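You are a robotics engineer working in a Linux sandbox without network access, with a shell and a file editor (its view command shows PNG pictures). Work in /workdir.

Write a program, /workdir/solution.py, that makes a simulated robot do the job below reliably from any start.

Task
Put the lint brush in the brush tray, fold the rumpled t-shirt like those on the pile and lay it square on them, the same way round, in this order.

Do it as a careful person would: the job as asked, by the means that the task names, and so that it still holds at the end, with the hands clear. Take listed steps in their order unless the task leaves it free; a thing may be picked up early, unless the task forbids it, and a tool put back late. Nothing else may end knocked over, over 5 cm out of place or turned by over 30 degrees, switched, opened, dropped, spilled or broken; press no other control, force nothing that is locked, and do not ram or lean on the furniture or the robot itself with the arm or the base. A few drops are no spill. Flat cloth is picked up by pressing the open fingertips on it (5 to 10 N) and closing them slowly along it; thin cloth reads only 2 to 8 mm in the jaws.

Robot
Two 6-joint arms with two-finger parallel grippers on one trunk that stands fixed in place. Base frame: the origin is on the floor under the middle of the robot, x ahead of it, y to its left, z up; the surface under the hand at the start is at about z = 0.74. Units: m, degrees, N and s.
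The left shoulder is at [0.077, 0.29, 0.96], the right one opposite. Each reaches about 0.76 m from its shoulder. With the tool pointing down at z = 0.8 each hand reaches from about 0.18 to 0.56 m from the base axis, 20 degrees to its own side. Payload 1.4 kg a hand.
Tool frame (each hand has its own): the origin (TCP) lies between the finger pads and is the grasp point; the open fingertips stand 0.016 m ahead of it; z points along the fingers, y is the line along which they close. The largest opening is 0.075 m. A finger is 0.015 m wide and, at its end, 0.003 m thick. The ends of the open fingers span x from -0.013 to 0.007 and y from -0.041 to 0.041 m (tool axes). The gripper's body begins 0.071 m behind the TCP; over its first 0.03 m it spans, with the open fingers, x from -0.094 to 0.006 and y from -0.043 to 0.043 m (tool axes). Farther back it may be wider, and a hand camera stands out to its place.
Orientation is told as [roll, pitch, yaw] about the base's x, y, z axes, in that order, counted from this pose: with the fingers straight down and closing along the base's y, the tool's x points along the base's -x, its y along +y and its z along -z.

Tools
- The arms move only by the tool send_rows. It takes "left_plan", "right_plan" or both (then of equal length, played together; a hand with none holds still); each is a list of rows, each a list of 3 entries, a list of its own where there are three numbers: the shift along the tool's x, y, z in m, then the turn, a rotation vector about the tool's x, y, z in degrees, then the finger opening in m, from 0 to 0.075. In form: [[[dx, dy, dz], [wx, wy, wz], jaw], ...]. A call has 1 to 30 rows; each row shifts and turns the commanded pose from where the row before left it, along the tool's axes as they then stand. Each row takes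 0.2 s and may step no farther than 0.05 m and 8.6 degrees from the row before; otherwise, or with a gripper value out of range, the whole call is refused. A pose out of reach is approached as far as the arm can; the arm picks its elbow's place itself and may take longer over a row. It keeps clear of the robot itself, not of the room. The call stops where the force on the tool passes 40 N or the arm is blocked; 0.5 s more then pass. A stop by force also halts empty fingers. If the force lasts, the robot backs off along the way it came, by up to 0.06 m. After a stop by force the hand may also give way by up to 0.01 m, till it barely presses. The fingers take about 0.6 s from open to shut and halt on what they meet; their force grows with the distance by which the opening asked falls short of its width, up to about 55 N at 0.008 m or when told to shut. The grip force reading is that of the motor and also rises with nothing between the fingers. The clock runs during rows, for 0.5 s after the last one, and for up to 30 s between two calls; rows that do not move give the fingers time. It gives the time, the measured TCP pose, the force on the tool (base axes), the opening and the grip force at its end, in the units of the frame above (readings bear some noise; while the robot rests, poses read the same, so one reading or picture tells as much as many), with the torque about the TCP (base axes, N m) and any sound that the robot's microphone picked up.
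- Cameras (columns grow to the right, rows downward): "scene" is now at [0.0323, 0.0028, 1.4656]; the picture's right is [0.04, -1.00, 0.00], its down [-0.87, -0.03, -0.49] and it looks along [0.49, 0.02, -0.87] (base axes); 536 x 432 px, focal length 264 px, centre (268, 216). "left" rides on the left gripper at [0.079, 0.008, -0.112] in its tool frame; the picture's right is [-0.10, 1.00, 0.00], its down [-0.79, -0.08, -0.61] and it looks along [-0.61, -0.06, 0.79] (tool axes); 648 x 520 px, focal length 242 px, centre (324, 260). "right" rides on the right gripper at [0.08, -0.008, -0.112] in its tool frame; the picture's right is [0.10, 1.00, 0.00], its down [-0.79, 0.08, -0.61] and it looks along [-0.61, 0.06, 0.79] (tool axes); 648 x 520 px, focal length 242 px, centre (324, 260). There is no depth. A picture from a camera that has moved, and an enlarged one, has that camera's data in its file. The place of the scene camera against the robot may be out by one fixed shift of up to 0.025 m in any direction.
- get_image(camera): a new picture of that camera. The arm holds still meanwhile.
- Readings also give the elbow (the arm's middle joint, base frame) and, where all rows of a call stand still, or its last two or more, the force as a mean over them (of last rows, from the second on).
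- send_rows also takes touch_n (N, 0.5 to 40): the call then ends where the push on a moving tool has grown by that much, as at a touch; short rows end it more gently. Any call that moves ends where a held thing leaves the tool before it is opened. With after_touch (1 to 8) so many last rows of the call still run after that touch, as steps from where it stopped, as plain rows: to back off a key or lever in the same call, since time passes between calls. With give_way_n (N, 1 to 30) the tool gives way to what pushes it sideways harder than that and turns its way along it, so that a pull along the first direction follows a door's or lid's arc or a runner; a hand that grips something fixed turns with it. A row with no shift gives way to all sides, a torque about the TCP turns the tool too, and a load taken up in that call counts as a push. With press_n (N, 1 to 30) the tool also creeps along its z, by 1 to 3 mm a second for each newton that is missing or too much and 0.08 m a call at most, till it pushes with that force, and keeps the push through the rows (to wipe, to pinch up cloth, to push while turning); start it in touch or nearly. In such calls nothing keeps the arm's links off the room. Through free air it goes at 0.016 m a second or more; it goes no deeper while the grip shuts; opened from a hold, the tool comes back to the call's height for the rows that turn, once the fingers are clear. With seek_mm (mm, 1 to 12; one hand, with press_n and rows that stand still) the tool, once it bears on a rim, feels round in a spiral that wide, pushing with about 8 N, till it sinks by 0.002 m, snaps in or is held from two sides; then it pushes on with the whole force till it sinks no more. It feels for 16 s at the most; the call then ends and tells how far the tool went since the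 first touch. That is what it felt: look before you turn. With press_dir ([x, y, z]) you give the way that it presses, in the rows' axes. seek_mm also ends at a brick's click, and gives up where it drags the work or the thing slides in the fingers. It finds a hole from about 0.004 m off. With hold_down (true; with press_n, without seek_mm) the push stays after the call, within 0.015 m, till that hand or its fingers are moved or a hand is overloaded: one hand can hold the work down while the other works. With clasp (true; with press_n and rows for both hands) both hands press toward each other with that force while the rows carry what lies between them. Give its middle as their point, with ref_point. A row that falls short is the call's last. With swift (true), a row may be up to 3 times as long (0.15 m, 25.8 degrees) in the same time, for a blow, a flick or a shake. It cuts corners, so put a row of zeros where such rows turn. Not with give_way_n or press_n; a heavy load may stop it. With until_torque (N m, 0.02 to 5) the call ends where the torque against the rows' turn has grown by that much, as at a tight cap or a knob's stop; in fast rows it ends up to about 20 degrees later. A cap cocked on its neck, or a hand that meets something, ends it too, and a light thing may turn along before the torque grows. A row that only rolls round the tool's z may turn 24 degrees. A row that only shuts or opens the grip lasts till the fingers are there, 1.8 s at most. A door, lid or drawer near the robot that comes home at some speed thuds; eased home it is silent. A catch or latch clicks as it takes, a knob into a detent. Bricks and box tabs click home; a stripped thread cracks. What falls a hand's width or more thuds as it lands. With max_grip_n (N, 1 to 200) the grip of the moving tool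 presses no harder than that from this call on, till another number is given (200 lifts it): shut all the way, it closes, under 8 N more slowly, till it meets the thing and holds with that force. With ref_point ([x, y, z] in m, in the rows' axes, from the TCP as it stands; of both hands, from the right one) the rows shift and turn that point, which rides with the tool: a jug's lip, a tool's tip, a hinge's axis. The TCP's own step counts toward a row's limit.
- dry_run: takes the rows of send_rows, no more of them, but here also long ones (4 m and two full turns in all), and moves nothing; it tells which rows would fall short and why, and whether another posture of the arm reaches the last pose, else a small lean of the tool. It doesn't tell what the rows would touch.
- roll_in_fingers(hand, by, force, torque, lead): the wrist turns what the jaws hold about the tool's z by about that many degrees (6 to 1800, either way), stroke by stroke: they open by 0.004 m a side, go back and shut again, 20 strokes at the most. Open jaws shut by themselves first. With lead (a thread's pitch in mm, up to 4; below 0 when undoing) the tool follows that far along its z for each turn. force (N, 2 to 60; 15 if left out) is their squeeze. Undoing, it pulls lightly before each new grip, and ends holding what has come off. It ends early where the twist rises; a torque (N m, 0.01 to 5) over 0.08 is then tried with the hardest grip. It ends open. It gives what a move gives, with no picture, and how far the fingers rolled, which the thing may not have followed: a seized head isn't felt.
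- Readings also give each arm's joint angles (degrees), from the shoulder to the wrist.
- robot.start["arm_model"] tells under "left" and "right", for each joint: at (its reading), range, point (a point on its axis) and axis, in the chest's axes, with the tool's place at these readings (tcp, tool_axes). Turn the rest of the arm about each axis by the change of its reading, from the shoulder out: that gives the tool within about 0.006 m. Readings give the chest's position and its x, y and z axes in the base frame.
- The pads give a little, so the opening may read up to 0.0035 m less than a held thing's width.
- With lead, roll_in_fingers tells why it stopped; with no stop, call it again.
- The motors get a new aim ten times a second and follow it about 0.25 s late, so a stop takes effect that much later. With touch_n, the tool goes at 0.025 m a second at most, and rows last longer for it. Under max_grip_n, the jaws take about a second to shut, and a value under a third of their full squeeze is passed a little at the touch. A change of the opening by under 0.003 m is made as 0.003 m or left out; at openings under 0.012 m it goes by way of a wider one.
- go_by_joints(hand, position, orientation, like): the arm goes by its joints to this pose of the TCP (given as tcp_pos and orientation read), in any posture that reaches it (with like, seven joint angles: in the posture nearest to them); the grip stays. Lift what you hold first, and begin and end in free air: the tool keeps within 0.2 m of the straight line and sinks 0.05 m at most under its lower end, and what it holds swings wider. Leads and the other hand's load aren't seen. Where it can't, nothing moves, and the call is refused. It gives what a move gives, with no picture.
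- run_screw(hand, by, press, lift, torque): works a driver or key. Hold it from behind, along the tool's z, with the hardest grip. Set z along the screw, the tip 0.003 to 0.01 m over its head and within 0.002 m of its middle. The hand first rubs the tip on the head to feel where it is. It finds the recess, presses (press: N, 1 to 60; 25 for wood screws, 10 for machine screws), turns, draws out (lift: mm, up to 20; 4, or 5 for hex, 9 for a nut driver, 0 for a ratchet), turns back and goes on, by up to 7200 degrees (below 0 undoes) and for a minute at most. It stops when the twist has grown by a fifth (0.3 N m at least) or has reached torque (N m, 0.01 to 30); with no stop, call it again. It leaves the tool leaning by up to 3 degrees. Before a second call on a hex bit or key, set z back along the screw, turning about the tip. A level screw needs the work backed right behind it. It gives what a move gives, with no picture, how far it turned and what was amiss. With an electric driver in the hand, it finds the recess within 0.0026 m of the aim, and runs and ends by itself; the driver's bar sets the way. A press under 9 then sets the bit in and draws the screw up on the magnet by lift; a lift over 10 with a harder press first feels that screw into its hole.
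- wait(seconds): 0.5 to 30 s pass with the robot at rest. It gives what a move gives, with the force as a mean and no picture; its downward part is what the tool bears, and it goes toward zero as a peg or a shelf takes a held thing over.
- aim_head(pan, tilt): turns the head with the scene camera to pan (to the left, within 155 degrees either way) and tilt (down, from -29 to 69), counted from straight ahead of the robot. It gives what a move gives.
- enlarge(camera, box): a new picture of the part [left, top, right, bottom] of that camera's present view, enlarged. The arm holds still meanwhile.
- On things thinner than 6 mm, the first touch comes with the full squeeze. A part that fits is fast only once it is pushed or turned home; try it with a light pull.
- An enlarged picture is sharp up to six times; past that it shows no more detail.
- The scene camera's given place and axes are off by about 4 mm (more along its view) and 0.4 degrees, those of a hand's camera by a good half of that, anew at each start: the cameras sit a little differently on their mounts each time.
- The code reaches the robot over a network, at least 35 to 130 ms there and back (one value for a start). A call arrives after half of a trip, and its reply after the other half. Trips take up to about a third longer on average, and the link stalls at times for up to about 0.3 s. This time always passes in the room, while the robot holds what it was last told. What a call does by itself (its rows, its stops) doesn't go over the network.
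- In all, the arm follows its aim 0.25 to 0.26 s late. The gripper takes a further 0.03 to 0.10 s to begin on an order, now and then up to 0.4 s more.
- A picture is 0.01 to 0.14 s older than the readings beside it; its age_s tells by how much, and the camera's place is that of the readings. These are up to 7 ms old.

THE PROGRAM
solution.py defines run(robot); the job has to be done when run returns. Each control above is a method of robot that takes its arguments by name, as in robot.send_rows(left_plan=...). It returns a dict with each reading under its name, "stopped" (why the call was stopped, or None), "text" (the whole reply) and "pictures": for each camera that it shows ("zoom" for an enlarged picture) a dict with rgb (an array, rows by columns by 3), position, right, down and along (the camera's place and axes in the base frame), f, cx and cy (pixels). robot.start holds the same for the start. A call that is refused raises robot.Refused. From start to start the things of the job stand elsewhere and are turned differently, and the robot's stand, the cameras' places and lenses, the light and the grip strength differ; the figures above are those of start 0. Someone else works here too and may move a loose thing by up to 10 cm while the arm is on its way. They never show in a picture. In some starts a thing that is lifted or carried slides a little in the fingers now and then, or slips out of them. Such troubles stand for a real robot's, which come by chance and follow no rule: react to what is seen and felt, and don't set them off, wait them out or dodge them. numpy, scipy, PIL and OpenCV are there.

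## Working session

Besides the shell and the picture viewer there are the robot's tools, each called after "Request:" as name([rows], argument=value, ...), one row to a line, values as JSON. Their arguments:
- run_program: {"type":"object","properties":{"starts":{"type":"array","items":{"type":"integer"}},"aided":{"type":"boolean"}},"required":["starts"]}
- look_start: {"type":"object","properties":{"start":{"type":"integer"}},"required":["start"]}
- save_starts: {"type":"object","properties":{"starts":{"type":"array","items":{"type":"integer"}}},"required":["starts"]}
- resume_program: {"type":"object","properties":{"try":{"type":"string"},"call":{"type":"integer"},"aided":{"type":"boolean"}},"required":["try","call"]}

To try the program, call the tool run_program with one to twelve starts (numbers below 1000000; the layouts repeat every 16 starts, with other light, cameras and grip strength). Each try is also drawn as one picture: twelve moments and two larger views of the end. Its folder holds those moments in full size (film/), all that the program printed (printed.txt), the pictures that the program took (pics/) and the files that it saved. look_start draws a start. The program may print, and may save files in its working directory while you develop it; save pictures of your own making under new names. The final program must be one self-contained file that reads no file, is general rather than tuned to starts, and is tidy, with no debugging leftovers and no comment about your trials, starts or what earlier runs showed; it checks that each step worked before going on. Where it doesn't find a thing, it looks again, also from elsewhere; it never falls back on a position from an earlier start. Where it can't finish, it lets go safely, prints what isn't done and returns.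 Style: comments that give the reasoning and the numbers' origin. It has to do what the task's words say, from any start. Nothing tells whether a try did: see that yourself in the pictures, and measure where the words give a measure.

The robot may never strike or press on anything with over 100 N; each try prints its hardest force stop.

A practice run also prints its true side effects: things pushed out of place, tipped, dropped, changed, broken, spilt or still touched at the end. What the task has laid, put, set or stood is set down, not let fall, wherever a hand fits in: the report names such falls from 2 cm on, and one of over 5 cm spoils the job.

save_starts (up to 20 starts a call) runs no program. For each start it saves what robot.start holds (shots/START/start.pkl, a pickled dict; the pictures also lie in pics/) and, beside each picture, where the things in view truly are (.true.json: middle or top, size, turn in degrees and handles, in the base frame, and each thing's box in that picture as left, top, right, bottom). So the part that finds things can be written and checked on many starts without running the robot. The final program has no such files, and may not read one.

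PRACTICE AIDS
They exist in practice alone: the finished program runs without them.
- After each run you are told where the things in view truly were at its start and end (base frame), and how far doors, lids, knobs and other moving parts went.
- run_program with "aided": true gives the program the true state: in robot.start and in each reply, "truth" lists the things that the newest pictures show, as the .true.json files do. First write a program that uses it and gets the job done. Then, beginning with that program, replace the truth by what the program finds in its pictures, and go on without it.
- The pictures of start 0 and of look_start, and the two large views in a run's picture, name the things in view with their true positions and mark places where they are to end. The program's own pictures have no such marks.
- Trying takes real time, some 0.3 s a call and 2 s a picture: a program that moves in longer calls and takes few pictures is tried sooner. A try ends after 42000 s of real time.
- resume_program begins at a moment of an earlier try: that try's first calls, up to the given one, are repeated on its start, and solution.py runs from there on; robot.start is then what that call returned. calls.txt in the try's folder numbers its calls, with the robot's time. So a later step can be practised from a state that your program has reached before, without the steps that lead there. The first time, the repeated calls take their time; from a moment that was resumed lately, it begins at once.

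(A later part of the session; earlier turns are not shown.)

```bash
cd /workdir; cat dev/motion.py; cat solution.py
```

```text
from core import *

OPEN = 0.075
WORK = (0.18, 0.94, -0.66, 0.49)
LEFTMOST = 0.457


class Grip:
    """A pinch astride an edge: one finger lands on the table, the other on the cloth."""

    def __init__(self, edge, inward, yaw, deep=0.012, opening=0.052, dip=0, lean=0):
        self.edge, self.inward, self.xy = edge, inward, edge + deep * inward
        self.yaw, self.opening, self.dip, self.lean = yaw, opening, dip, lean

    def spot(self, shift, R):
        """Where the hand goes and how wide it opens: next to the wall or the platform it stays back and opens wider."""
        xy = self.xy + shift
        if xy[1] + self.opening / 2 > LEFTMOST:
            return np.array([xy[0], LEFTMOST - self.opening / 2]), self.opening
        while room(at(xy, TABLE - 0.015), R) < 0.014:
            xy = xy + [0.001, 0]
        return xy, min(self.opening + 2 * max((xy - self.xy - shift) @ self.inward, 0), OPEN)


class Body:
    """The robot, moved by fingertip poses in the base frame."""

    def __init__(self, robot):
        self.robot = robot
        self.now = robot.start
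        self.reach = {h: Reach(robot.start["arm_model"][h], robot.start["chest position"]) for h in HANDS}
        self.aim = {h: self.pose(h) for h in HANDS}
        self.jaw = {h: min(OPEN, self.width(h)) for h in HANDS}
        self.shifts = [np.zeros(2)]
        self.touch = {}

    def pose(self, hand):
        R = Rotation.from_euler("xyz", self.now[hand + "_orientation"], degrees=True).as_matrix() @ DOWN
        return np.array(self.now[hand + "_tcp_pos"]) + TIP * R[:, 2], R

    def offset(self):
        """What the hands' cameras have found so far of the scene camera's error."""
        return np.median(self.shifts, axis=0)

    def width(self, hand):
        return self.now[hand + "_width"]

    def play(self, tracks, **options):
        count = len(next(iter(tracks.values())))
        for first in range(0, count, 30):
            plans = {}
            for hand, track in tracks.items():
                p, R = self.aim[hand]
                rows = []
                for p2, R2, jaw in track[first:first + 30]:
                    shift = R.T @ (p2 - p - TIP * (R2[:, 2] - R[:, 2]))
                    turn = Rotation.from_matrix(R.T @ R2).as_rotvec(degrees=True)
                    rows.append([shift.tolist(), turn.tolist(), float(np.clip(jaw, 0, OPEN))])
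                    p, R = p2, R2
                plans[hand + "_plan"] = rows
            self.now = self.robot.send_rows(**plans, **options)
            short = any("out of reach" in key for key in self.now)
            for hand, track in tracks.items():
                p, R, self.jaw[hand] = track[first:first + 30][-1]
                self.aim[hand] = self.pose(hand) if self.now["stopped"] or short else (p, R)
            if self.now["stopped"] or short:
                return False
        return True

    def tracks(self, ways, step):
        """Rows through each hand's waypoints (position, attitude, jaw; None keeps the value)."""
        last = {h: (*self.aim[h], self.jaw[h]) for h in ways}
        tracks = {h: [] for h in ways}
        for k in range(len(next(iter(ways.values())))):
            goal = {h: [old if new is None else new for new, old in zip(ways[h][k], last[h])] for h in ways}
            spins = {h: Rotation.from_matrix(last[h][1].T @ goal[h][1]).as_rotvec() for h in ways}
            size = step[k] if isinstance(step, list) else step
            n = max(max(np.linalg.norm(goal[h][0] - last[h][0]) / size, np.degrees(np.linalg.norm(spins[h])) / 8.4) for h in ways)
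            n = max(1, int(np.ceil(n - 1e-6)))
            for h in ways:
                p, R, jaw = last[h]
                tracks[h] += [(p + (goal[h][0] - p) * s, R @ spin(spins[h] * s), jaw + (goal[h][2] - jaw) * s)
                              for s in np.arange(1, n + 1) / n]
                last[h] = tracks[h][-1]
        return tracks

    def go(self, ways, step=0.045, rest=0, **options):
        """Move through waypoints, leaning the fingers outward wherever the reach asks for it."""
        tracks = self.tracks({h: way if isinstance(way, list) else [way] for h, way in ways.items()}, step)
        for h, track in tracks.items():
            reach = self.reach[h]
            leans = np.array([reach.lean(p, R) for p, R, _ in track])
            rows = np.arange(len(track))
            leans = (leans - 5 * np.abs(rows[:, None] - rows)).max(1)
            tracks[h] = [(p, reach.leaned(p, R, lean), jaw) for (p, R, jaw), lean in zip(track, leans)]
        return self.play({h: track + track[-1:] * rest for h, track in self.tracks(tracks, 0.047).items()}, **options)

    def must(self, ways, **how):
        if not self.go(ways, **how):
            raise Trouble(self.now["stopped"] or "a pose was out of reach")

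    def settle(self, goals, within=0.003, tries=3):
        """The soft joints stop short of the aim; shift the aim by what is missing."""
        for _ in range(tries):
            miss = {h: goal - self.pose(h)[0] for h, goal in goals.items()}
            miss = {h: m for h, m in miss.items() if np.abs(m).max() >= within}
            if not miss or not self.play({h: [(self.aim[h][0] + np.clip(0.8 * m, -0.015, 0.015), self.aim[h][1], self.jaw[h])] for h, m in miss.items()}):
                break

    def jaws(self, hands, openings, **options):
        return self.play({h: [(*self.aim[h], jaw) for jaw in openings] for h in hands}, **options)

    def park(self, hands=HANDS):
        homes = {"left": (np.array([0.2, 0.33, 1.005]), attitude(0, 15), OPEN),
                 "right": (np.array([0.18, -0.48, 0.985]), attitude(-50, 10, -50), OPEN)}
        self.go({h: [(homes[h][0] + [0.1, 0, -0.02], *homes[h][1:]), homes[h]] for h in hands})

    def give_up_hold(self):
        """Lower whatever is still held, let go and draw both hands back."""
        holding = [h for h in HANDS if self.jaw[h] < 0.005 and self.width(h) > 0.001]
        if holding:
            self.go({h: (at(np.maximum(self.aim[h][0][:2], [0.27, -1]), TABLE + 0.012), None, None) for h in holding}, step=0.02)
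        self.jaws(HANDS, [0.045])
        low = [h for h in HANDS if self.aim[h][0][2] < 0.9]
        if low:
            self.go({h: (at(np.maximum(self.aim[h][0][:2], [0.27, -1]), 0.91), None, None) for h in low})
        for h in sorted(HANDS, key=lambda h: abs(self.aim[h][0][1] - self.reach[h].base[1])):
            self.park([h])

    def face_table(self):
        self.now = self.robot.aim_head(pan=-3, tilt=57)
        self.view = self.robot.get_image(camera="scene")["pictures"]["scene"]

    def look(self, area=WORK):
        """Plan of the table from an enlarged scene picture that just covers it."""
        corners = [(x, y, TABLE) for x in area[:2] for y in area[2:]]
        uv = project(self.view, corners)
        h, w = self.view["rgb"].shape[:2]
        box = np.r_[np.clip(uv.min(0) - 4, 0, [w, h]), np.clip(uv.max(0) + 4, 0, [w, h])]
        pic = self.robot.enlarge(camera="scene", box=[int(v) for v in box])["pictures"]["zoom"]
        return Plan(dict(pic, position=pic["position"] + np.array([0.004, 0.001, -0.013])), TABLE + 0.005, area)

    def glance(self, hand, xy, z=TABLE + 0.005, size=0.12):
        pic = self.robot.get_image(camera=hand)["pictures"][hand]
        return Plan(pic, z, (xy[0] - size, xy[0] + size, xy[1] - size, xy[1] + size))

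    def level(self, hand, xy, grip, surface=TABLE):
        """An attitude that reaches the spot and leans only about the closing line, but for the outer finger's dip."""
        reach = self.reach[hand]
        outward = 1 if abs(wrap(grip.yaw - reach.toward(xy))) < 90 else -1
        options = [tilt(grip.dip, bearing(grip.inward)) @ attitude(grip.yaw, outward * lean, grip.yaw) for lean in sorted(range(grip.lean or -30, 57, 2), key=abs)]
        score = [min(reach.slack(at(xy, surface + 0.05), R) - 0.014, reach.slack(at(xy, surface), R) - 0.008,
                     room(at(xy, surface - 0.015), R) - 0.012, 0) for R in options]
        return options[int(np.argmax(score))]

    def hover(self, grips, z=TABLE + 0.045):
        """Bring the hands over their spots, well clear of the platform that the arms stand on."""
        ways = {}
        for h, (xy, R, opening) in grips.items():
            p = self.aim[h][0]
            ways[h] = [(np.array([max(p[0], 0.3, xy[0] - 0.05), p[1], min(p[2], 0.95)]), None, opening),
                       (np.array([max(xy[0] - 0.01, 0.25), xy[1] + 0.13 * (self.reach[h].base[1] - xy[1]), z + 0.05]), R, None), (at(xy, z), R, None)]
        self.must(ways)

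    def pinch(self, spots, surface=TABLE, force=6, openings={}):
        """Press the hovering, open fingertips on the cloth and close them. Returns the hands that got nothing."""
        above = {}
        for h, xy in spots.items():
            R = self.aim[h][1]
            above[h] = at(xy - 0.025 * R[:2, 2], surface + 0.022 + abs(R[2, 1]) * self.jaw[h] / 2)
        self.play(self.tracks({h: [(above[h] + self.aim[h][0] - self.pose(h)[0], None, openings.get(h))] for h in spots}, 0.03))
        self.settle(above, tries=2)
        self.play(self.tracks({h: [(self.aim[h][0] - 0.024 * UP, None, None)] for h in spots}, 0.013))
        miss = {}
        for h, xy in spots.items():
            p, R = self.pose(h)
            line = unit(at(R[:2, 1], 0))
            miss[h] = line * np.clip(1.4 * (at(xy, 0) - p) @ line, -0.02, 0.02)
            if room(self.aim[h][0] + miss[h] - 0.02 * UP, R) < 0.012 and miss[h][0] < 0:
                del miss[h]
        pressed = self.press_shut(list(spots), surface, force, miss=miss)
        return [h for h in spots if not pressed or not 0.001 < self.width(h) < 0.025]

    def press_shut(self, hands, surface, force, lift=0.07, miss={}):
        """Press the open fingertips down, close them slowly and lift."""
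        down = unit(sum(-self.aim[h][1][2] for h in hands))
        shut = [0, 0, 0, 0, 0.3, 0.55, 0.8, 1, 1, 1]
        for attempt in range(3):
            pressed = self.play({h: [(self.aim[h][0] - 0.0002 * (i + 1) * UP + min(s / 0.55, 1) * miss.get(h, 0), self.aim[h][1], 0 if s == 1 else self.jaw[h] + s / 0.8 * (0.014 - self.jaw[h]))
                                     for i, s in enumerate(shut)] for h in hands}, press_n=force, press_dir=down.tolist(), max_grip_n=35)
            if pressed:
                break
            # Cloth that gives between the fingers can end the call early, as if it had been lost: press again and finish.
            self.jaw.update({h: min(self.width(h), OPEN) for h in hands})
            shut, miss = [0, 0, 0.8, 1, 1, 1], {}
        self.touch.update({h: self.pose(h)[0] for h in hands})
        self.play(self.tracks({h: [(self.aim[h][0] + lift * UP, None, 0)] for h in hands}, 0.035))
        low = [h for h in hands if self.pose(h)[0][2] < self.touch[h][2] + 0.012]
        if low:
            self.play({h: [(self.aim[h][0] + 0.03 * UP, self.aim[h][1], 0)] for h in low})
        for h in hands:
            p, R = self.aim[h]
            crept = R @ down
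            self.aim[h] = p + crept * (self.pose(h)[0][2] + 0.003 - p[2]) / crept[2], R
        return pressed

    def release(self, sweeps, opening=0.025):
        """Open, brush the edge that stood in the jaws flat by the given sweep, and draw back."""
        ways = {}
        for h, sweep in sweeps.items():
            p, R = self.aim[h]
            away = unit(UP - R[:, 2])
            swept = p + at(sweep, 0.002)
            ways[h] = [(p + 0.0005 * UP, R, opening), (p + 0.001 * UP, R, opening), (swept, R, opening),
                       (swept + 0.04 * away, R, opening), (swept + 0.09 * away, R, opening)]
        self.go(ways, step=[0.02, 0.02, 0.012, 0.02, 0.045])
import sys;sys.path.insert(0,'/workdir/dev')
from planP import *
import dbg,traceback
def run(robot):
    robot=dbg.Spy(robot);b=Body(robot);dbg.restore(b,'/workdir/runs/039_start0/state_packet.pkl');pile=b.pile
    s=(np.array([ 0.37712429, -0.2266186 ]), np.array([-0.02198169,  0.99975837]),.663)
    try:
        stack(b,pile,s,below=.055);dbg.state(b,'done')
    except Exception as e: print(repr(e),traceback.format_exc().split('\n')[-6:-3]);b.give_up_hold()
    b.look();b.look((.16,.62,-.6,-.2))
```

```bash
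cd /workdir; cat dev/core.py; cat dev/shape.py
```

```text
import cv2
import numpy as np
from scipy.spatial.transform import Rotation

HANDS = ("left", "right")
TABLE = 0.74
TIP = 0.016
DOWN = np.diag([-1.0, 1.0, -1.0])
UP = np.array([0.0, 0.0, 1.0])


class Trouble(Exception):
    pass


def unit(v):
    v = np.asarray(v, float)
    return v / np.linalg.norm(v)


def heading(deg):
    return np.array([np.cos(np.radians(deg)), np.sin(np.radians(deg))])


def bearing(v):
    return float(np.degrees(np.arctan2(v[1], v[0])))


def wrap(deg, period=360.0):
    return (deg + period / 2) % period - period / 2


def at(xy, z):
    return np.array([xy[0], xy[1], z], float)


def spin(rotvec):
    return cv2.Rodrigues(np.asarray(rotvec, float))[0]


def tilt(lean, toward):
    """The turn that swings downward fingers by so many degrees toward a bearing."""
    dx, dy = heading(toward)
    return spin(np.radians(lean) * np.array([dy, -dx, 0.0]))


def attitude(yaw, lean=0.0, toward=0.0):
    """Fingers down, turned by yaw, then leaned so that they point toward a bearing."""
    return tilt(lean, toward) @ spin(np.radians(yaw) * UP) @ DOWN


class Reach:
    """Closed-form joint angles of one arm, with its sizes taken from the robot's arm model."""

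    def __init__(self, model, chest):
        point = np.array(model["point"]) + chest
        axes = np.array(model["tool_axes"]).T
        self.base = point[0, :2]
        self.shoulder = np.array([np.linalg.norm(point[1, :2] - self.base), point[1, 2]])
        self.upper = np.linalg.norm(point[3] - point[1])
        self.fore = np.linalg.norm(point[4] - point[3])
        wrist = point[6] + axes[:, 2] * ((point[5] - point[6]) @ axes[:, 2])
        self.neck = np.linalg.norm(wrist - point[4])
        self.tool = axes.T @ (np.array(model["tcp"]) + chest - wrist)
        self.limit = np.array(model["range"])[4:]
        self.bend0 = model["at"][4] - wrap(self._slope(point[4] - point[3]) - self._slope(wrist - point[4], point[4] - point[3]))

    @staticmethod
    def _slope(v, outward=None):
        outward = unit((v if outward is None else outward)[:2])
        return bearing([v[:2] @ outward, v[2]])

    def solve(self, p, R):
        """Stretch left in the arm (m) and the three wrist angles."""
        wrist = p - R @ self.tool
        out = at(unit(wrist[:2] - self.base), 0)
        side = np.cross(UP, out)
        z = R[:, 2]
        u = unit([z @ out, z[2]])
        v = np.array([np.linalg.norm(wrist[:2] - self.base), wrist[2]]) - self.neck * u - self.shoulder
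        d = np.linalg.norm(v)
        cos = (d * d + self.fore ** 2 - self.upper ** 2) / (2 * d * self.fore)
        fore = bearing(v) - np.degrees(np.arccos(np.clip(cos, -1, 1)))
        bend = wrap(fore - bearing(u) + self.bend0)
        swing = 90 + np.degrees(np.arcsin(np.clip(z @ side, -1, 1)))
        axis5 = -u[1] * out + u[0] * UP
        roll = np.degrees(np.arctan2(axis5 @ R[:, 1], -axis5 @ R[:, 0]))
        return self.upper + self.fore - d, np.array([bend, swing, roll]), d

    def slack(self, tip, R):
        """Stretch left in the arm with the fingertips at this pose; below zero it is out of reach."""
        slack, q, d = self.solve(tip - TIP * R[:, 2], R)
        inside = d > 0.13 and np.all(q > self.limit[:, 0] + 4) and np.all(q < self.limit[:, 1] - 4)
        return slack if inside else -1.0

    def toward(self, p):
        return bearing(p[:2] - self.base)

    def leaned(self, tip, R, lean):
        return tilt(lean, self.toward(tip)) @ R

    def lean(self, tip, R):
        """Least outward lean that reaches the pose with stretch to spare, else the best one."""
        spare = np.clip(0.012 + 0.3 * (tip[2] - 0.82), 0.012, 0.045)
        best = -1.0, 0
        for lean in range(0, 121, 3):
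            slack = self.slack(tip, self.leaned(tip, R, lean))
            if slack >= spare:
                return lean
            if slack > best[0] + 0.001:
                best = slack, lean
        return best[1]


# The hand as balls (x, y, z from the fingertips, radius): its camera, the gripper's body and the two ends of its rail.
HAND = np.array([[0.088, 0, -0.137, 0.026], [-0.018, 0, -0.066, 0.056], [-0.077, 0.03, -0.078, 0.033], [-0.077, -0.03, -0.078, 0.033]])
PLATFORM = np.array([0.152, 0.87])


def room(tip, R):
    """How far the hand stays from the platform that the arms stand on."""
    gap = np.maximum((tip + HAND[:, :3] @ R.T)[:, ::2] - PLATFORM, 0)
    return np.min(np.linalg.norm(gap, axis=1) - HAND[:, 3])


def project(pic, points):
    d = np.asarray(points, float) - pic["position"]
    depth = d @ pic["along"]
    return np.stack([pic["cx"] + pic["f"] * (d @ pic["right"]) / depth,
                     pic["cy"] + pic["f"] * (d @ pic["down"]) / depth], -1)


class Plan:
    """The scene picture redrawn as seen from straight above, for things at height z."""
    CELL = 0.002

    def __init__(self, pic, z, area):
        self.pic, self.z, self.area = pic, z, area
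        x0, x1, y0, y1 = area
        self.origin = np.array([x1, y1])
        rows, cols = np.mgrid[:round((x1 - x0) / self.CELL), :round((y1 - y0) / self.CELL)]
        self.xy = self.origin - self.CELL * np.stack([rows, cols], -1)
        uv = project(pic, np.dstack([self.xy, np.full(rows.shape, z)])).astype(np.float32) - 0.5
        h, w = pic["rgb"].shape[:2]
        self.seen = (uv[..., 0] >= 0) & (uv[..., 0] <= w - 1) & (uv[..., 1] >= 0) & (uv[..., 1] <= h - 1)
        self.rgb = cv2.remap(np.ascontiguousarray(pic["rgb"]), uv[..., 0], uv[..., 1], cv2.INTER_LINEAR)
        rgb = cv2.GaussianBlur(self.rgb.astype(np.float32), (0, 0), 0.8) + 4
        grey = rgb.mean(-1)
        table = np.median(rgb[self.seen & (grey >= np.percentile(grey[self.seen], 70))], axis=0)
        r, g, b = np.moveaxis(np.log(rgb / table), -1, 0)
        self.light = np.exp((r + g + b) / 3)
        self.blueness = b - r
        self.redness = r - (g + b) / 2
        self.blue = self.seen & (b - r > 0.28) & (b - g > 0.03)
        self.red = self.seen & (self.redness > 0.55)

    def cell(self, xy):
        return (self.origin - np.asarray(xy)[..., :2]) / self.CELL

    def lift(self, xy, z):
        """Where a point drawn at xy really is if it lies at height z."""
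        eye = np.asarray(self.pic["position"])
        return eye[:2] + (np.asarray(xy) - eye[:2]) * (eye[2] - z) / (eye[2] - self.z)


def disc(radius):
    n = 2 * round(radius / Plan.CELL) + 1
    return cv2.getStructuringElement(cv2.MORPH_ELLIPSE, (n, n))


def opened(mask, radius):
    return cv2.morphologyEx(mask.astype(np.uint8), cv2.MORPH_OPEN, disc(radius)) > 0


def closed(mask, radius):
    return cv2.morphologyEx(mask.astype(np.uint8), cv2.MORPH_CLOSE, disc(radius)) > 0


def grown(mask, radius):
    return cv2.dilate(mask.astype(np.uint8), disc(radius)) > 0


def blobs(mask, least):
    n, labels, stats, _ = cv2.connectedComponentsWithStats(mask.astype(np.uint8))
    order = np.argsort(-stats[1:, cv2.CC_STAT_AREA]) + 1
    return [labels == i for i in order if stats[i, cv2.CC_STAT_AREA] * Plan.CELL ** 2 >= least]


def filled(mask):
    contours, _ = cv2.findContours(mask.astype(np.uint8), cv2.RETR_EXTERNAL, cv2.CHAIN_APPROX_NONE)
    return cv2.drawContours(np.zeros(mask.shape, np.uint8), contours, -1, 1, -1) > 0


def box_of(points):
    """Middle, bearing of the long side, length and width of the tightest rectangle."""
    middle, (a, b), angle = cv2.minAreaRect((points * 1000).astype(np.float32))
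    if a < b:
        a, b, angle = b, a, angle + 90
    return np.array(middle) / 1000, wrap(angle, 180), a / 1000, b / 1000


BRUSH_TOP = 0.025
PAD_LENGTH = 0.091
PAD_TO_MIDDLE = 0.044


def find_pad(plan):
    """Middle, bearing and length of the brush's red pad, as drawn in the plan."""
    for pad in blobs(opened(plan.red, 0.004), 0.0008):
        centre, yaw, length, width = box_of(plan.xy[pad])
        if 0.06 < length < 0.16 and width < 0.085:
            return centre, yaw, length
    return None


def find_brush(plan):
    """Middle of the brush and the bearing from its handle to its head."""
    dark = plan.seen & (plan.light < 0.3) & ~plan.blue & ~plan.red
    pad = find_pad(plan)
    if pad:
        centre, yaw = plan.lift(pad[0], TABLE + BRUSH_TOP), pad[1]
        rel = plan.lift(plan.xy[dark], TABLE + BRUSH_TOP / 2) - centre
        along, beside = rel @ heading(yaw), np.abs(rel @ heading(yaw + 90))
        handle = along[(np.abs(along) > 0.06) & (np.abs(along) < 0.14) & (beside < 0.018)]
        if len(handle) > 60:
            yaw = wrap(yaw + 180) if np.median(handle) > 0 else yaw
            return centre - PAD_TO_MIDDLE * heading(yaw), yaw
    # Pad down or on its side the brush is a dark bar, wider at the head.
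    for blob in blobs(opened(closed(dark | plan.red, 0.004), 0.005), 0.003):
        points = plan.lift(plan.xy[blob], TABLE + BRUSH_TOP / 2)
        middle, yaw, length, width = box_of(points)
        if 0.16 < length < 0.23 and 0.025 < width < 0.075:
            return middle, yaw if (points.mean(0) - middle) @ heading(yaw) > 0 else wrap(yaw + 180)
    return None


TRAY_RIM = 0.024


def find_tray(plan):
    """Middle, bearing, length and width of the shallow grey tray."""
    around = cv2.GaussianBlur(cv2.dilate(cv2.medianBlur(plan.light, 5), np.ones((71, 71), np.uint8)), (0, 0), 10)
    dull = plan.seen & (plan.light < 0.72 * around) & ~grown(plan.blue, 0.004)
    for blob in blobs(opened(filled(closed(dull, 0.004)), 0.012), 0.015):
        middle, yaw, length, width = box_of(plan.lift(plan.xy[blob], TABLE + TRAY_RIM / 2))
        full = blob.sum() * Plan.CELL ** 2 / (length * width)
        if 0.2 < length < 0.34 and 0.08 < width < 0.18 and full > 0.8 and abs(np.median(plan.redness[blob])) < 0.4:
            return middle, yaw, length, width
    return None
from brush import *

PILE_TOP = TABLE + 0.04
X, Y = np.array([1.0, 0.0]), np.array([0.0, 1.0])


def outline(plan, mask):
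    contours, _ = cv2.findContours(mask.astype(np.uint8), cv2.RETR_EXTERNAL, cv2.CHAIN_APPROX_NONE)
    c = max(contours, key=len)[:, 0]
    return plan.xy[c[:, 1], c[:, 0]]


def find_pile(plan):
    parts = blobs(opened(filled(plan.blue), 0.008), 0.04)
    def fullness(blob):
        _, _, a, b = box_of(plan.xy[blob])
        return blob.sum() * Plan.CELL ** 2 / (a * b)
    return max(parts, key=fullness)


def shirt_mask(plan, pile):
    return filled(blobs(opened(closed(plan.blue, 0.002) & ~grown(pile, 0.006), 0.004), 0.02)[0])


def find_collar(edge, toward):
    """The two collar points: ends of the hull's side that spans the neck hollow."""
    hull = np.sort(cv2.convexHull(np.round(edge * 1000).astype(np.int32), returnPoints=False)[:, 0])
    centre = edge.mean(0)
    best = None
    for i, j in zip(hull, np.roll(hull, -1)):
        a, b = edge[i], edge[j]
        span = np.linalg.norm(b - a)
        if not 0.12 < span < 0.21:
            continue
        out = unit([b[1] - a[1], a[0] - b[0]])
        out *= np.sign(out @ (a - centre))
        between = edge[i:j] if i < j else np.r_[edge[i:], edge[:j]]
        depth = ((a - between) @ out).max()
        if 0.008 < depth < 0.05 and out @ toward > 0.7 and (best is None or out @ toward > best[0]):
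            best = out @ toward, a, b, out
    return best and best[1:]


def ends_of_line(plan, mask, point, direction):
    s = np.arange(-0.8, 0.8, 0.001)
    pts = point + s[:, None] * direction
    rc = np.round(plan.cell(pts)).astype(int)
    ok = (rc >= 0).all(1) & (rc < mask.shape).all(1)
    inside = pts[ok][mask[rc[ok, 0], rc[ok, 1]]]
    return inside[0], inside[-1]


def fit_line(points):
    vx, vy, x, y = cv2.fitLine(points.astype(np.float32) * 1000, cv2.DIST_HUBER, 2, 0.01, 0.01)[:, 0]
    return np.array([x, y]) / 1000, np.array([vx, vy], float)


def walk(edge, start, end):
    """The outline from one of its points to another, the short way round."""
    n = len(edge)
    step = 1 if (end - start) % n < n / 2 else -1
    return edge[(start + step * np.arange((step * (end - start)) % n + 1)) % n]


def peaks(edge, reach=12):
    """How far each point of the outline stands out from the chord between its neighbours."""
    before, after = np.roll(edge, reach, 0), np.roll(edge, -reach, 0)
    chord = after - before
    normal = np.c_[chord[:, 1], -chord[:, 0]] / np.maximum(np.linalg.norm(chord, axis=1), 1e-6)[:, None]
    normal *= np.sign(np.sum(normal * (edge - edge.mean(0))))
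    return np.sum((edge - before) * normal, 1)


def side_line(plan, mask, ys, end):
    point, axis = fit_line(np.array([ends_of_line(plan, mask, y * Y, X)[end] for y in ys]))
    return point, axis * np.sign(axis[1])


class FarSide:
    """The far side of a shirt that lies across the table with its hem at the left."""

    def __init__(self, plan, mask):
        self.edge = edge = outline(plan, mask)
        self.corner = edge[np.argmax(edge @ [0.8, 1])]
        self.point, self.axis = side_line(plan, mask, self.corner[1] - np.linspace(0.04, 0.32, 25), 1)
        self.across = np.array([self.axis[1], -self.axis[0]])
        inward, up = (self.point - edge) @ self.across, (self.corner - edge) @ self.axis
        tip = int(np.argmax(0.5 * up - inward))
        sharp = peaks(edge)
        collar = int(np.argmax(np.where((inward > 0.11) & (inward < 0.23) & (up > 0.5), sharp + 0.1 * up - 0.02 * inward, -1)))
        self.top = walk(edge, collar, tip)
        self.tip, self.collar = edge[tip], edge[collar]
        self.sharp, self.inward, self.length = sharp[collar], inward[collar], up[collar]

    def shoulder(self, inward):
        """The point of the shoulder's edge that lies so far inside the side seam."""
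        return self.top[np.argmin(np.abs((self.point - self.top) @ self.across - inward))]


def sight(plan, near, pile, guess):
    """The shift that carries the scene camera's plan onto a hand camera's plan of the same cloth."""
    rgb = cv2.GaussianBlur(near.rgb.astype(np.float32), (0, 0), 0.8) + 4
    colour, grey = np.log(rgb[..., 2] / rgb[..., 0]), rgb.mean(-1)
    table = near.seen & (near.xy[..., 0] - guess[0] > 0.18)
    cloth = colour > np.mean(np.percentile(colour[table], [6, 94]))
    finger = ~cloth & (grey < 0.42 * np.percentile(grey[table & ~cloth], 90))
    middle = near.xy.mean((0, 1))
    weight = np.exp(-0.5 * np.sum((near.xy - middle) ** 2, -1) / 0.06 ** 2) * ~grown(opened(finger, 0.002) | ~table, 0.004)
    for z in (TABLE, PILE_TOP):
        weight *= ~pile.covers(near.lift(near.xy, z) - guess, 0.012)
    n = 20
    row, col = np.round(plan.cell(near.origin - guess)).astype(int)
    pad = 200
    known = np.pad(plan.blue, pad)[pad + row - n:pad + row + cloth.shape[0] + n, pad + col - n:pad + col + cloth.shape[1] + n]
    wrong = cv2.matchTemplate(known.astype(np.float32), (weight * (1 - 2 * cloth)).astype(np.float32), cv2.TM_CCORR) + np.sum(weight * cloth)
    shifts = near.origin - plan.origin + Plan.CELL * (np.moveaxis(np.mgrid[-n:n + 1, -n:n + 1], 0, -1) + [row, col])
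    cost = wrong * Plan.CELL ** 2 + 0.4 * np.sum((shifts - guess) ** 2, -1)
    best = np.unravel_index(np.argmin(cost), cost.shape)
    return shifts[best], wrong[best] / weight.sum()


class Pile:
    def __init__(self, plan):
        self.mask = find_pile(plan)
        self.edge = plan.lift(outline(plan, self.mask), PILE_TOP - 0.008)
        self.middle, self.yaw, self.length, self.width = box_of(self.edge)

    def covers(self, xy, margin=0.0):
        rel = xy - self.middle
        return (np.abs(rel @ heading(self.yaw)) < self.length / 2 + margin) & (np.abs(rel @ heading(self.yaw + 90)) < self.width / 2 + margin)
```

```bash
cd /workdir; cat dev/cloth.py; cat dev/dbg.py; cat /tmp/simP.py; cat dev/st.py dev/z.py dev/stage.py
```

```text
from shape import *

LENGTH, BODY, WIDTH = 0.677, 0.5, 0.286
FLAP = (BODY - WIDTH) / 2


def take(body, plan, pile, grips, surface=TABLE, force=6):
    """Each hand checks its spot with its own camera, then pinches."""
    todo, spots, openings = list(grips), {}, {}
    for attempt in range(3):
        over = {}
        for h in todo:
            R = body.level(h, np.maximum(grips[h].xy + body.offset(), [0.235, -1]), grips[h], surface)
            xy, opening = grips[h].spot(body.offset(), R)
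            over[h] = xy, R, opening
        if attempt:
            body.must({h: (at(xy, surface + 0.05), R, opening) for h, (xy, R, opening) in over.items()})
        else:
            body.hover(over, surface + 0.05)
        for h in todo:
            shift, wrong = sight(plan, body.glance(h, over[h][0], plan.z), pile, body.offset())
            body.robot.log('sight', h, grips[h].xy.round(3), shift.round(3), round(wrong, 3))
            if not attempt and wrong < 0.04 and over[h][1][2, 2] < -0.93:
                body.shifts.append(shift)
            if wrong > 0.08:
                shift = body.offset()
            spots[h], openings[h] = grips[h].spot(shift, over[h][1])
        todo = body.pinch({h: spots[h] for h in todo}, surface, force + 2 * attempt, openings)
        if not todo:
            return spots
    raise Trouble("the fingers got no cloth")


class Line:
    """The shirt held along y between both hands, as on a clothes line."""

    def __init__(self, body, span, yaws, left=0.412):
        self.body, self.span, self.yaws, self.left = body, span, yaws, left

    def move(self, path, step=0.04, rest=0, **how):
        """path: x, z and how much shorter than the taut span the line is there."""
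        ways = {h: [] for h in HANDS}
        for x, z, ease in path:
            pitch = np.clip(220 * (z - 0.95), 0, 75) - np.clip(200 * (0.34 - x), 0, 20)
            for h, y in (("left", self.left), ("right", self.left - self.span + ease)):
                ways[h].append((np.array([x, y, z]), tilt(pitch, 0) @ attitude(self.yaws[h]), None))
        self.last = path[-1]
        self.body.must(ways, step=step, rest=rest, **how)

    def measured(self):
        return self.body.pose("left")[0][1] - self.body.pose("right")[0][1]

    def tighten(self, lag):
        """Draw the hands apart till the cloth holds them back by this much more than the joints' friction does."""
        free = self.span - self.measured()
        for _ in range(7):
            self.span += 0.02
            self.move([self.last], step=0.02, rest=1)
            held = self.span - self.measured() - free
            self.body.robot.log('span', round(self.span, 3), round(free, 3), round(held, 3))
            if held > lag - 0.004:
                break
        self.span += lag - held


def lay(body, line, lag=0.018, near=0.252, out=0.7, mid=0.63, top=1.32):
    line.move([(0.52, top - 0.05, 0.03), (0.52, top, 0)], rest=1)
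    line.tighten(lag)
    body.robot.get_image(camera="scene")
    line.move([(0.5, top + 0.01, 0), (out, top - 0.02, 0), (mid, 1.13, 0.005), (near + 0.09, 0.85, lag), (near, 0.785, lag + 0.015), (near, 0.752, lag + 0.02)],
              step=[0.02, 0.047, 0.047, 0.04, 0.03, 0.02])
    body.release({"left": 0.008 * Y, "right": -0.008 * Y})
    body.park()


def spread(body, pile, from_tip=0.19, inset=0.012, hem_in=0.06, band_yaw=125, **how):
    plan = body.look()
    plan = Plan(plan.pic, TABLE + 0.025, plan.area)
    mask = shirt_mask(plan, pile.mask)
    edge = outline(plan, mask)
    tip = edge[np.argmax(edge @ [0.6, 1])]
    shoulder = ends_of_line(plan, mask, tip - from_tip * Y, X)[1] - inset * X
    for attempt in range(3):
        spot = shoulder + body.offset() - 0.015 * attempt * X
        R = attitude(band_yaw)
        body.hover({"right": (spot, R, 0.055)}, TABLE + 0.06)
        body.glance("right", spot)
        if not body.pinch({"right": spot}, force=4):
            break
    else:
        raise Trouble("the fingers got no cloth")
    body.must({"right": [(at(shoulder + [0.02, 0.0], 0.83), None, None), (np.array([0.6, -0.13, 0.87]), attitude(band_yaw * 0.8), None)]})
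    plan = body.look()
    mask = shirt_mask(plan, pile.mask)
    edge = outline(plan, mask)
    corner = edge[np.argmax(edge @ [-1, 1])]
    hem = ends_of_line(plan, mask, corner - hem_in * Y, X)[0]
    take(body, plan, pile, {"left": Grip(hem, X, 50, 0.008, 0.05, dip=3)})
    line = Line(body, 0.55, {"left": -20, "right": -75 if band_yaw < 60 else 10})
    body.must({"left": (np.array([0.38, 0.3, 0.95]), attitude(15), None), "right": (np.array([0.56, -0.14, 0.97]), attitude(line.yaws["right"]), None)})
    lay(body, line, **how)


def turn_over(body, pile, right_yaw=15, line_yaws=(-20, 50), **how):
    plan = body.look()
    mask = shirt_mask(plan, pile.mask)
    side = FarSide(plan, mask)
    if side.sharp > 0.009 and 0.13 < side.inward < 0.225:
        shoulder = side.top[np.argmin(np.abs(np.linalg.norm(side.top - side.collar, axis=1) - 0.084))]
    else:
        shoulder = side.shoulder(0.09)
    hem = ends_of_line(plan, mask, side.corner - 0.088 * side.across, side.axis)[1]
    turned = bearing(side.across)
    body.robot.log('turn', 'area', round(mask.sum() * Plan.CELL ** 2, 4), side.collar, *np.round([side.sharp, side.inward, side.length, turned], 3), hem, shoulder)
    take(body, plan, pile, {"left": Grip(hem, -side.axis, min(turned, 0) - 14, dip=3), "right": Grip(shoulder, side.axis, turned + right_yaw, 0.009, 0.046)})
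    line = Line(body, min(np.linalg.norm(hem - shoulder) - 0.045, 0.6), dict(zip(HANDS, line_yaws)))
    line.move([(0.53, 0.93, 0.01)])
    lay(body, line, **how)


def arch(start, end, tuck, bulge=0.25, count=8):
    """Path of a folded edge: it hangs straight down from the fingers while the cloth peels off and settles."""
    half = np.linalg.norm(end - start) / 2 + tuck
    path = []
    for t in np.linspace(-1, 1, count + 1)[1:]:
        q = np.array([t, 1 - abs(t)])
        q += bulge * (unit(q) - q)
        path.append(at((start + end) / 2 + q[0] * (end - start) / 2, TABLE + 0.01 + 0.005 * (t + 1) + 0.92 * half * q[1]))
    return path


def fold_far(body, pile, width=0.28, bulge=0.25, slack=0.002):
    plan = body.look()
    mask = shirt_mask(plan, pile.mask)
    edge = outline(plan, mask)
    low, high = np.percentile(edge[:, 1], [1, 99])
    point, axis = side_line(plan, mask, np.linspace(low + 0.06, high - 0.05, 25), 0)
    across = np.array([axis[1], -axis[0]])
    collar = find_collar(edge, -axis)
    corner, tip = (edge[np.argmax(edge @ d)] for d in (across + axis, across - 0.5 * axis))
    top = walk(edge, int(np.argmax(edge @ (across - 0.5 * axis))), int(np.argmax(edge @ -axis)))
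    top = top[np.linalg.norm(top - tip, axis=1) > 0.022]
    top = top[top[:, 0] < 0.69]
    body.robot.log('far', point.round(3), round(bearing(axis), 1), 'collar', collar and [round((c - point) @ across, 3) for c in collar[:2]], 'corner', corner, 'tip', tip, top[0])
    grips = {"left": Grip(corner - 0.016 * across, -axis, 5, 0.008, 0.045), "right": Grip(top[0], axis, 22, 0.006, 0.04)}
    spots = take(body, plan, pile, grips)
    ways, sweeps = {}, {}
    for h, out in (("left", axis), ("right", -axis)):
        beyond = (grips[h].xy - point) @ across - width - 0.004
        end = spots[h] - 2 * beyond * across - slack * out
        ways[h] = [(p, tilt(15 * (1 - k / 3.5), 0) @ attitude(grips[h].yaw * (1 - k / 7)), None) for k, p in enumerate(arch(spots[h], end, 0, bulge))]
        sweeps[h] = -0.015 * across
    body.must({h: way[1:] for h, way in ways.items()}, step=0.025)
    body.release(sweeps)
    body.park()


def strip_of(plan, mask):
    edge = outline(plan, mask)
    low, high = np.percentile(edge[:, 1], [1, 99])
    ys = np.linspace(low + 0.05, high - 0.04, 25)
    (near, a), (far, b) = side_line(plan, mask, ys, 0), side_line(plan, mask, ys, 1)
    axis = unit(a + b)
    return edge, (near, a), (far, b), axis, np.array([axis[1], -axis[0]])


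def pleat(body, pile, grip_y=0.24, hem_y=0.135):
    """Draw the hem into the right hand's reach; the slack goes into a loose pleat."""
    plan = body.look()
    mask = shirt_mask(plan, pile.mask)
    edge, near, far, axis, across = strip_of(plan, mask)
    sides = ends_of_line(plan, mask, near[0] + (grip_y - near[0][1]) * near[1], across)
    middle = (sides[0] + sides[1]) / 2
    collar, hem = ends_of_line(plan, mask, middle, axis)
    body.robot.log('strip', round(bearing(near[1]), 1), round(bearing(far[1]), 1), round((far[0] - near[0]) @ across, 3), collar, hem)
    grips = {"left": Grip(sides[1], -across, bearing(across) - 90, dip=5), "right": Grip(sides[0] - 0.07 * near[1], across, bearing(across) + 90, dip=5, lean=26)}
    spots = take(body, plan, pile, grips)
    draw = hem[1] - hem_y
    turns = {h: body.aim[h][1] for h in HANDS}
    body.must({h: [(at(spots[h] - part * draw * axis, z), turns[h], None) for part, z in ((0.15, 0.815), (0.4, 0.84), (0.75, 0.83), (1, 0.79), (1, 0.775))] for h in HANDS}, step=0.03)
    body.release({"left": 0.008 * across, "right": -0.008 * across})
    body.park()
    return collar, axis, (hem - collar) @ axis


def fold_hem(body, pile, strip, short=0.033, inside=0.038, pull=0.07):
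    collar, axis, length = strip
    across = np.array([axis[1], -axis[0]])
    plan = body.look()
    mask = shirt_mask(plan, pile.mask)
    edge = outline(plan, mask)
    corners = {h: edge[np.argmax(edge @ (axis + sign * 0.7 * across))] for h, sign in (("left", 1), ("right", -1))}
    along = unit(corners["left"] - corners["right"])
    inward = np.array([along[1], -along[0]])
    ends = {h: ends_of_line(plan, mask, corners[h] + sign * inside * along, -inward)[1] for h, sign in (("left", -1), ("right", 1))}
    body.robot.log('hem', corners, ends)
    spots = take(body, plan, pile, {"right": Grip(ends["right"], inward, bearing(along), 0.014, 0.055, dip=3)})
    body.must({"right": (None, tilt(42, 90) @ tilt(8, 180) @ attitude(25), None)})
    spots.update(take(body, plan, pile, {"left": Grip(ends["left"], inward, bearing(along) - 10, 0.014, 0.055, dip=4)}))
    span = np.linalg.norm(spots["left"] - spots["right"]) + 0.002
    base = collar + body.offset()

    def go(stops, step, move=body.must, **how):
        move({h: [(at(base + up * axis + sign * span / 2 * across, z), tilt(lean, 90) @ tilt(back, 180) @ attitude(35) if h == "right" else attitude(-30, 25, -90), None)
                       for up, z, lean, back in stops] for h, sign in (("left", 1), ("right", -1))}, step=step, **how)

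    land = short + 0.036
    half = (length - short) / 2
    fold = short + half
    go([(fold + 0.01, 0.87, 42, 8), (fold + 0.04, 1.0, 45, 0), (fold + 0.05, TABLE + half + pull, 50, 0)], 0.035, body.go)
    body.robot.get_image(camera="scene")
    go([(fold + 0.015, TABLE + half - 0.01, 45, 0), (fold - 0.45 * half, TABLE + 0.7 * half, 30, 0), (land + 0.03, TABLE + 0.1, 10, 8), (land, TABLE + 0.055, 5, 10), (land, TABLE + 0.025, 5, 10)], [0.03, 0.035, 0.035, 0.025, 0.02])
    body.release({h: -0.025 * axis for h in HANDS})
    body.park()


def stack(body, pile, below=0.048):
    plan = body.look()
    plan = Plan(plan.pic, TABLE + 0.008, plan.area)
    mask = shirt_mask(plan, pile.mask)
    edge, near, far, axis, across = strip_of(plan, mask)
    shoulder = ends_of_line(plan, mask, near[0] + 0.02 * across, axis)[0]
    side = ends_of_line(plan, mask, shoulder + below * axis, across)[0]
    top = ends_of_line(plan, mask, far[0] - 0.035 * across, axis)[0]
    grips = {"left": Grip(side, across, bearing(across) - 85, 0.014, 0.056, dip=6), "right": Grip(top, axis, bearing(across) + 5, 0.027, 0.075, dip=6)}
    body.robot.log('packet', round(bearing(axis), 1), round((far[0] - near[0]) @ across, 3), round(np.ptp(edge @ axis), 3), side, top)
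    spots = take(body, plan, pile, {"left": grips["left"]})
    body.must({"left": (None, tilt(42, -90) @ attitude(-80), None)})
    spots.update(take(body, plan, pile, {"right": grips["right"]}))
    # Where the gripped points belong: the packet turned over and laid on the pile, middle on middle.
    middle = (edge @ across).mean() * across + ((edge @ axis).max() + (edge @ axis).min()) / 2 * axis
    ahead = heading(wrap(pile.yaw, 180))
    left = np.array([-ahead[1], ahead[0]])
    goals = {h: pile.middle + body.offset() - ((g.xy - middle) @ axis) * ahead - ((g.xy - middle) @ across) * left for h, g in grips.items()}
    hang = (edge @ axis).max() - np.mean([g.xy @ axis for g in grips.values()])
    carry(body, spots, goals, hang, ahead)


def carry(body, spots, goals, hang, ahead):
    span = np.linalg.norm(spots["right"] - spots["left"]) - 0.004
    mid = (spots["left"] + spots["right"]) / 2
    first = bearing(spots["right"] - spots["left"])
    end = (goals["left"] + goals["right"]) / 2
    last = bearing(goals["right"] - goals["left"])
    body.robot.log('carry', spots, goals, round(hang, 3))

    def go(stops, step, **how):
        ways = {h: [] for h in HANDS}
        for xy, z, turn, left_yaw, right_yaw in stops:
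            ways["left"].append((at(xy - span / 2 * heading(turn), z), tilt(42, -90) @ attitude(left_yaw), None))
            ways["right"].append((at(xy + span / 2 * heading(turn), z), attitude(right_yaw), None))
        body.must(ways, step=step, **how)

    high = PILE_TOP + hang + 0.035
    near = end - (hang - 0.01) * ahead
    go([(mid + [0, 0.03], 0.88, first, -70, 5), (mid + [0, 0.1], 1.03, first, -35, 0), (mid + [0, 0.08], high, first, -10, 0)], 0.035)
    body.robot.get_image(camera="scene")
    go([(np.array([0.33, -0.26]), high, -45, -10, -45), (end * [0, 1] + [0.3, 0], high, last, 0, -85), (near, high, last, 0, -85)], 0.03, rest=2)
    body.robot.get_image(camera="scene")
    body.robot.get_image(camera="right")
    go([(near, high - 0.03, last, 0, -85), (near + 0.04 * ahead, high - 0.07, last, 0, -85), (end - 0.04 * ahead, PILE_TOP + 0.1, last, 5, -85),
        (end, PILE_TOP + 0.06, last, 5, -85), (end, PILE_TOP + 0.03, last, 5, -85)], 0.025)
    body.robot.get_image(camera="scene")
    body.robot.get_image(camera="right")
    body.release({"left": 0.03 * heading(126), "right": 0.04 * ahead}, opening=0.03)
    body.go({"left": (np.array([0.3, 0.0, 0.98]), attitude(-45), None)})
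    body.park()
import sys,time,pickle,json,numpy as np
class Spy:
    """logs every call to log.txt"""
    def __init__(s,robot):
        s._r=robot;s.Refused=robot.Refused;s.start=dict(robot.start);s.n=0;s.t0=time.time();s.truth=robot.start.get('truth')
        s.f=open('log.txt','w',buffering=1)
        if 'arm_model' not in s.start: s.start['arm_model']=pickle.load(open('/workdir/shots/0/start.pkl','rb'))['arm_model']
        s.body=None
    def log(s,*a): print(*a,file=s.f)
    def shirt(s):
        for t in s.truth or []:
            if t['name']=='cleanroom t-shirt': return t
    def __getattr__(s,name):
        fn=getattr(s._r,name)
        def call(**kw):
            r=fn(**kw);s.n+=1
            if r.get('truth'): s.truth=r['truth']
            o={k:(len(v) if 'plan' in k else v) for k,v in kw.items()}
            s.log(f'#{s.n} {name} {o} t={r.get("clock")} real={time.time()-s.t0:.0f}',*(['STOP',r['stopped']] if r.get('stopped') else []),*[f'!!{k}: {v}' for k,v in r.items() if 'reach' in k or 'sound' in k or 'short' in k])
            if name=='send_rows':
                for h in('left','right'):
                    if h+'_plan' in kw: s.log('     ',h[0],r[h+'_tcp_pos'],r[h+'_orientation'],'F',r[h+'_wrist_force'],'w',r[h+'_width'],'g',r[h+'_gripper_force'])
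            if name in('enlarge','get_image') and kw['camera']=='scene' and r.get('truth') and s.shirt():
                t=s.shirt();s.log('      shirt',t.get('own_corners'),'neck',t.get('neck'),'open',t.get('lies_open'),'top',t.get('top_z'),{k:v for k,v in t.items() if k not in('own_corners','neck','lies_open','top_z','corners','box','name','centre')})
            if name=='enlarge' and r.get('truth'): s.log('      things',[(t['name'][:10],t.get('centre') or t.get('top'),t.get('yaw'),t.get('tilt'),t.get('size')) for t in r['truth'] if t['name']!='cleanroom t-shirt'])
            return r
        return call
def which(robot):
    import os
    return int(os.getcwd().split('start')[-1].split('_')[0])
def state(body,tag):
    pickle.dump(dict(aim=body.aim,jaw=body.jaw,view=body.view,shifts=body.shifts,pile=getattr(body,"pile",None),n=body.robot.n),open(f'state_{tag}.pkl','wb'));body.robot.log('== state',tag,'after call',body.robot.n)
def restore(body,path):
    d=pickle.load(open(path,'rb'));body.aim=d['aim'];body.jaw=d['jaw'];body.view=d["view"];body.shifts=d.get("shifts",[np.array([0,.003])]*3);body.pile=d["pile"]
import sys;sys.path.insert(0,'/workdir/dev')
from sim import *
import planP
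STRIP=[(.215,.435),(.5,.435),(.5,-.22),(.44,-.245),(.43,-.23),(.36,-.22),(.29,-.23),(.278,-.245),(.22,-.22)]
PLEAT=[(.22,.095),(.5,.08)]+STRIP[2:]
PACK=[(.215,.115),(.5,.115)]+STRIP[2:]
s=stage('pleat',planP.pleat,STRIP);stage('hem',planP.fold_hem,PLEAT,strip=s);stage('stack',planP.stack,PACK,strip=s);print(f.now['clock'])
"""st.py out cols res run tags [starts]: top view of the first zoom picture after each named state"""
import sys,glob,re,os
from top import *
from mont import mont
out,cols,res,run,tags=sys.argv[1:6];starts=sys.argv[6:];ims=[];lab=[]
for d in sorted(glob.glob(f'runs/{run}_start*'),key=lambda d:int(d.split('start')[-1])):
    s=d.split('start')[-1]
    if starts and s not in starts: continue
    txt=open(d+'/log.txt').read();z=sorted(glob.glob(d+'/pics/*zoom.png'))
    for tag in tags.split(','):
        m=re.search(r'== state '+tag+r'\b',txt)
        k=len(re.findall(r'#\d+ enlarge',txt[:m.start()])) if m else 999
        if k>=len(z):
            continue
        p=loadpic(z[k]);p['position']=p['position']+[.004,.001,-.013]
        yr=(-.6,-.1) if tag=='done' else (float(os.environ.get('Y0',-.3)),.5)
        ims.append(top(p,z=.79 if tag=='done' else .745,res=float(res),xr=(.15,float(os.environ.get('X1',.76))),yr=yr));lab.append(f'{s} {tag}')
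mont(ims,out,int(cols),1,lab)
"""z.py out cols height run first last [l t r b]: crops of a run's zoom pictures, brightened"""
import sys,glob,cv2,numpy as np
from mont import mont
out,cols,H,run,a,b=sys.argv[1:7];box=[float(v) for v in sys.argv[7:]] or [.1,.1,.8,.8]
fs=sorted(glob.glob(f'runs/{run}/pics/*zoom.png'))[int(a):int(b)];ims=[]
for f in fs:
    i=cv2.imread(f);h,w=i.shape[:2];i=i[int(box[1]*h):int(box[3]*h),int(box[0]*w):int(box[2]*w)];k=int(H)/i.shape[0]
    ims.append(np.clip(255*(cv2.resize(i,None,fx=k,fy=k,interpolation=cv2.INTER_CUBIC)/255.)**.75,0,255).astype(np.uint8))
mont(ims,out,int(cols),1,[f.split('/')[-1] for f in fs])
"""stage.py run stage... : log lines of the named stages, compact"""
import sys,re,glob
run=sys.argv[1];want=sys.argv[2].split(',');starts=sys.argv[3:]
for d in sorted(glob.glob(f'runs/{run}_start*')):
    if starts and d.split('start')[-1] not in starts: continue
    txt=open(d+'/log.txt').read();parts=re.split(r'== state (\w+).*\n',txt);print('=====',d)
    for body,name in zip(parts[::2],parts[1::2]+['rest']):
        if name not in want: continue
        out=[]
        for l in body.split('\n'):
            if re.match(r'#\d+ (get_image|enlarge)',l) or l.strip().startswith(('shirt','things')) or not l: continue
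            l=re.sub(r"\{'(left|right)_plan': (\d+)(, 'right_plan': \d+)?",r'\2',l);l=re.sub(r" real=\d+|'press_dir': \[.*?\], |'|send_rows|\}| hand out of reach, approached as far as the arm can","",l)
            l=re.sub(r'(\.\d{3})\d+',r'\1',l);l=re.sub(r'\[([-\d]+)\.\d, ([-\d]+)\.\d, ([-\d]+)\.\d\]',r'[\1 \2 \3]',l).replace('0.','.').replace(',','')
            if l.startswith('  '): out[-1]+=' |'+l.strip()
            else: out.append(l)
        print('\n'.join(out))
```

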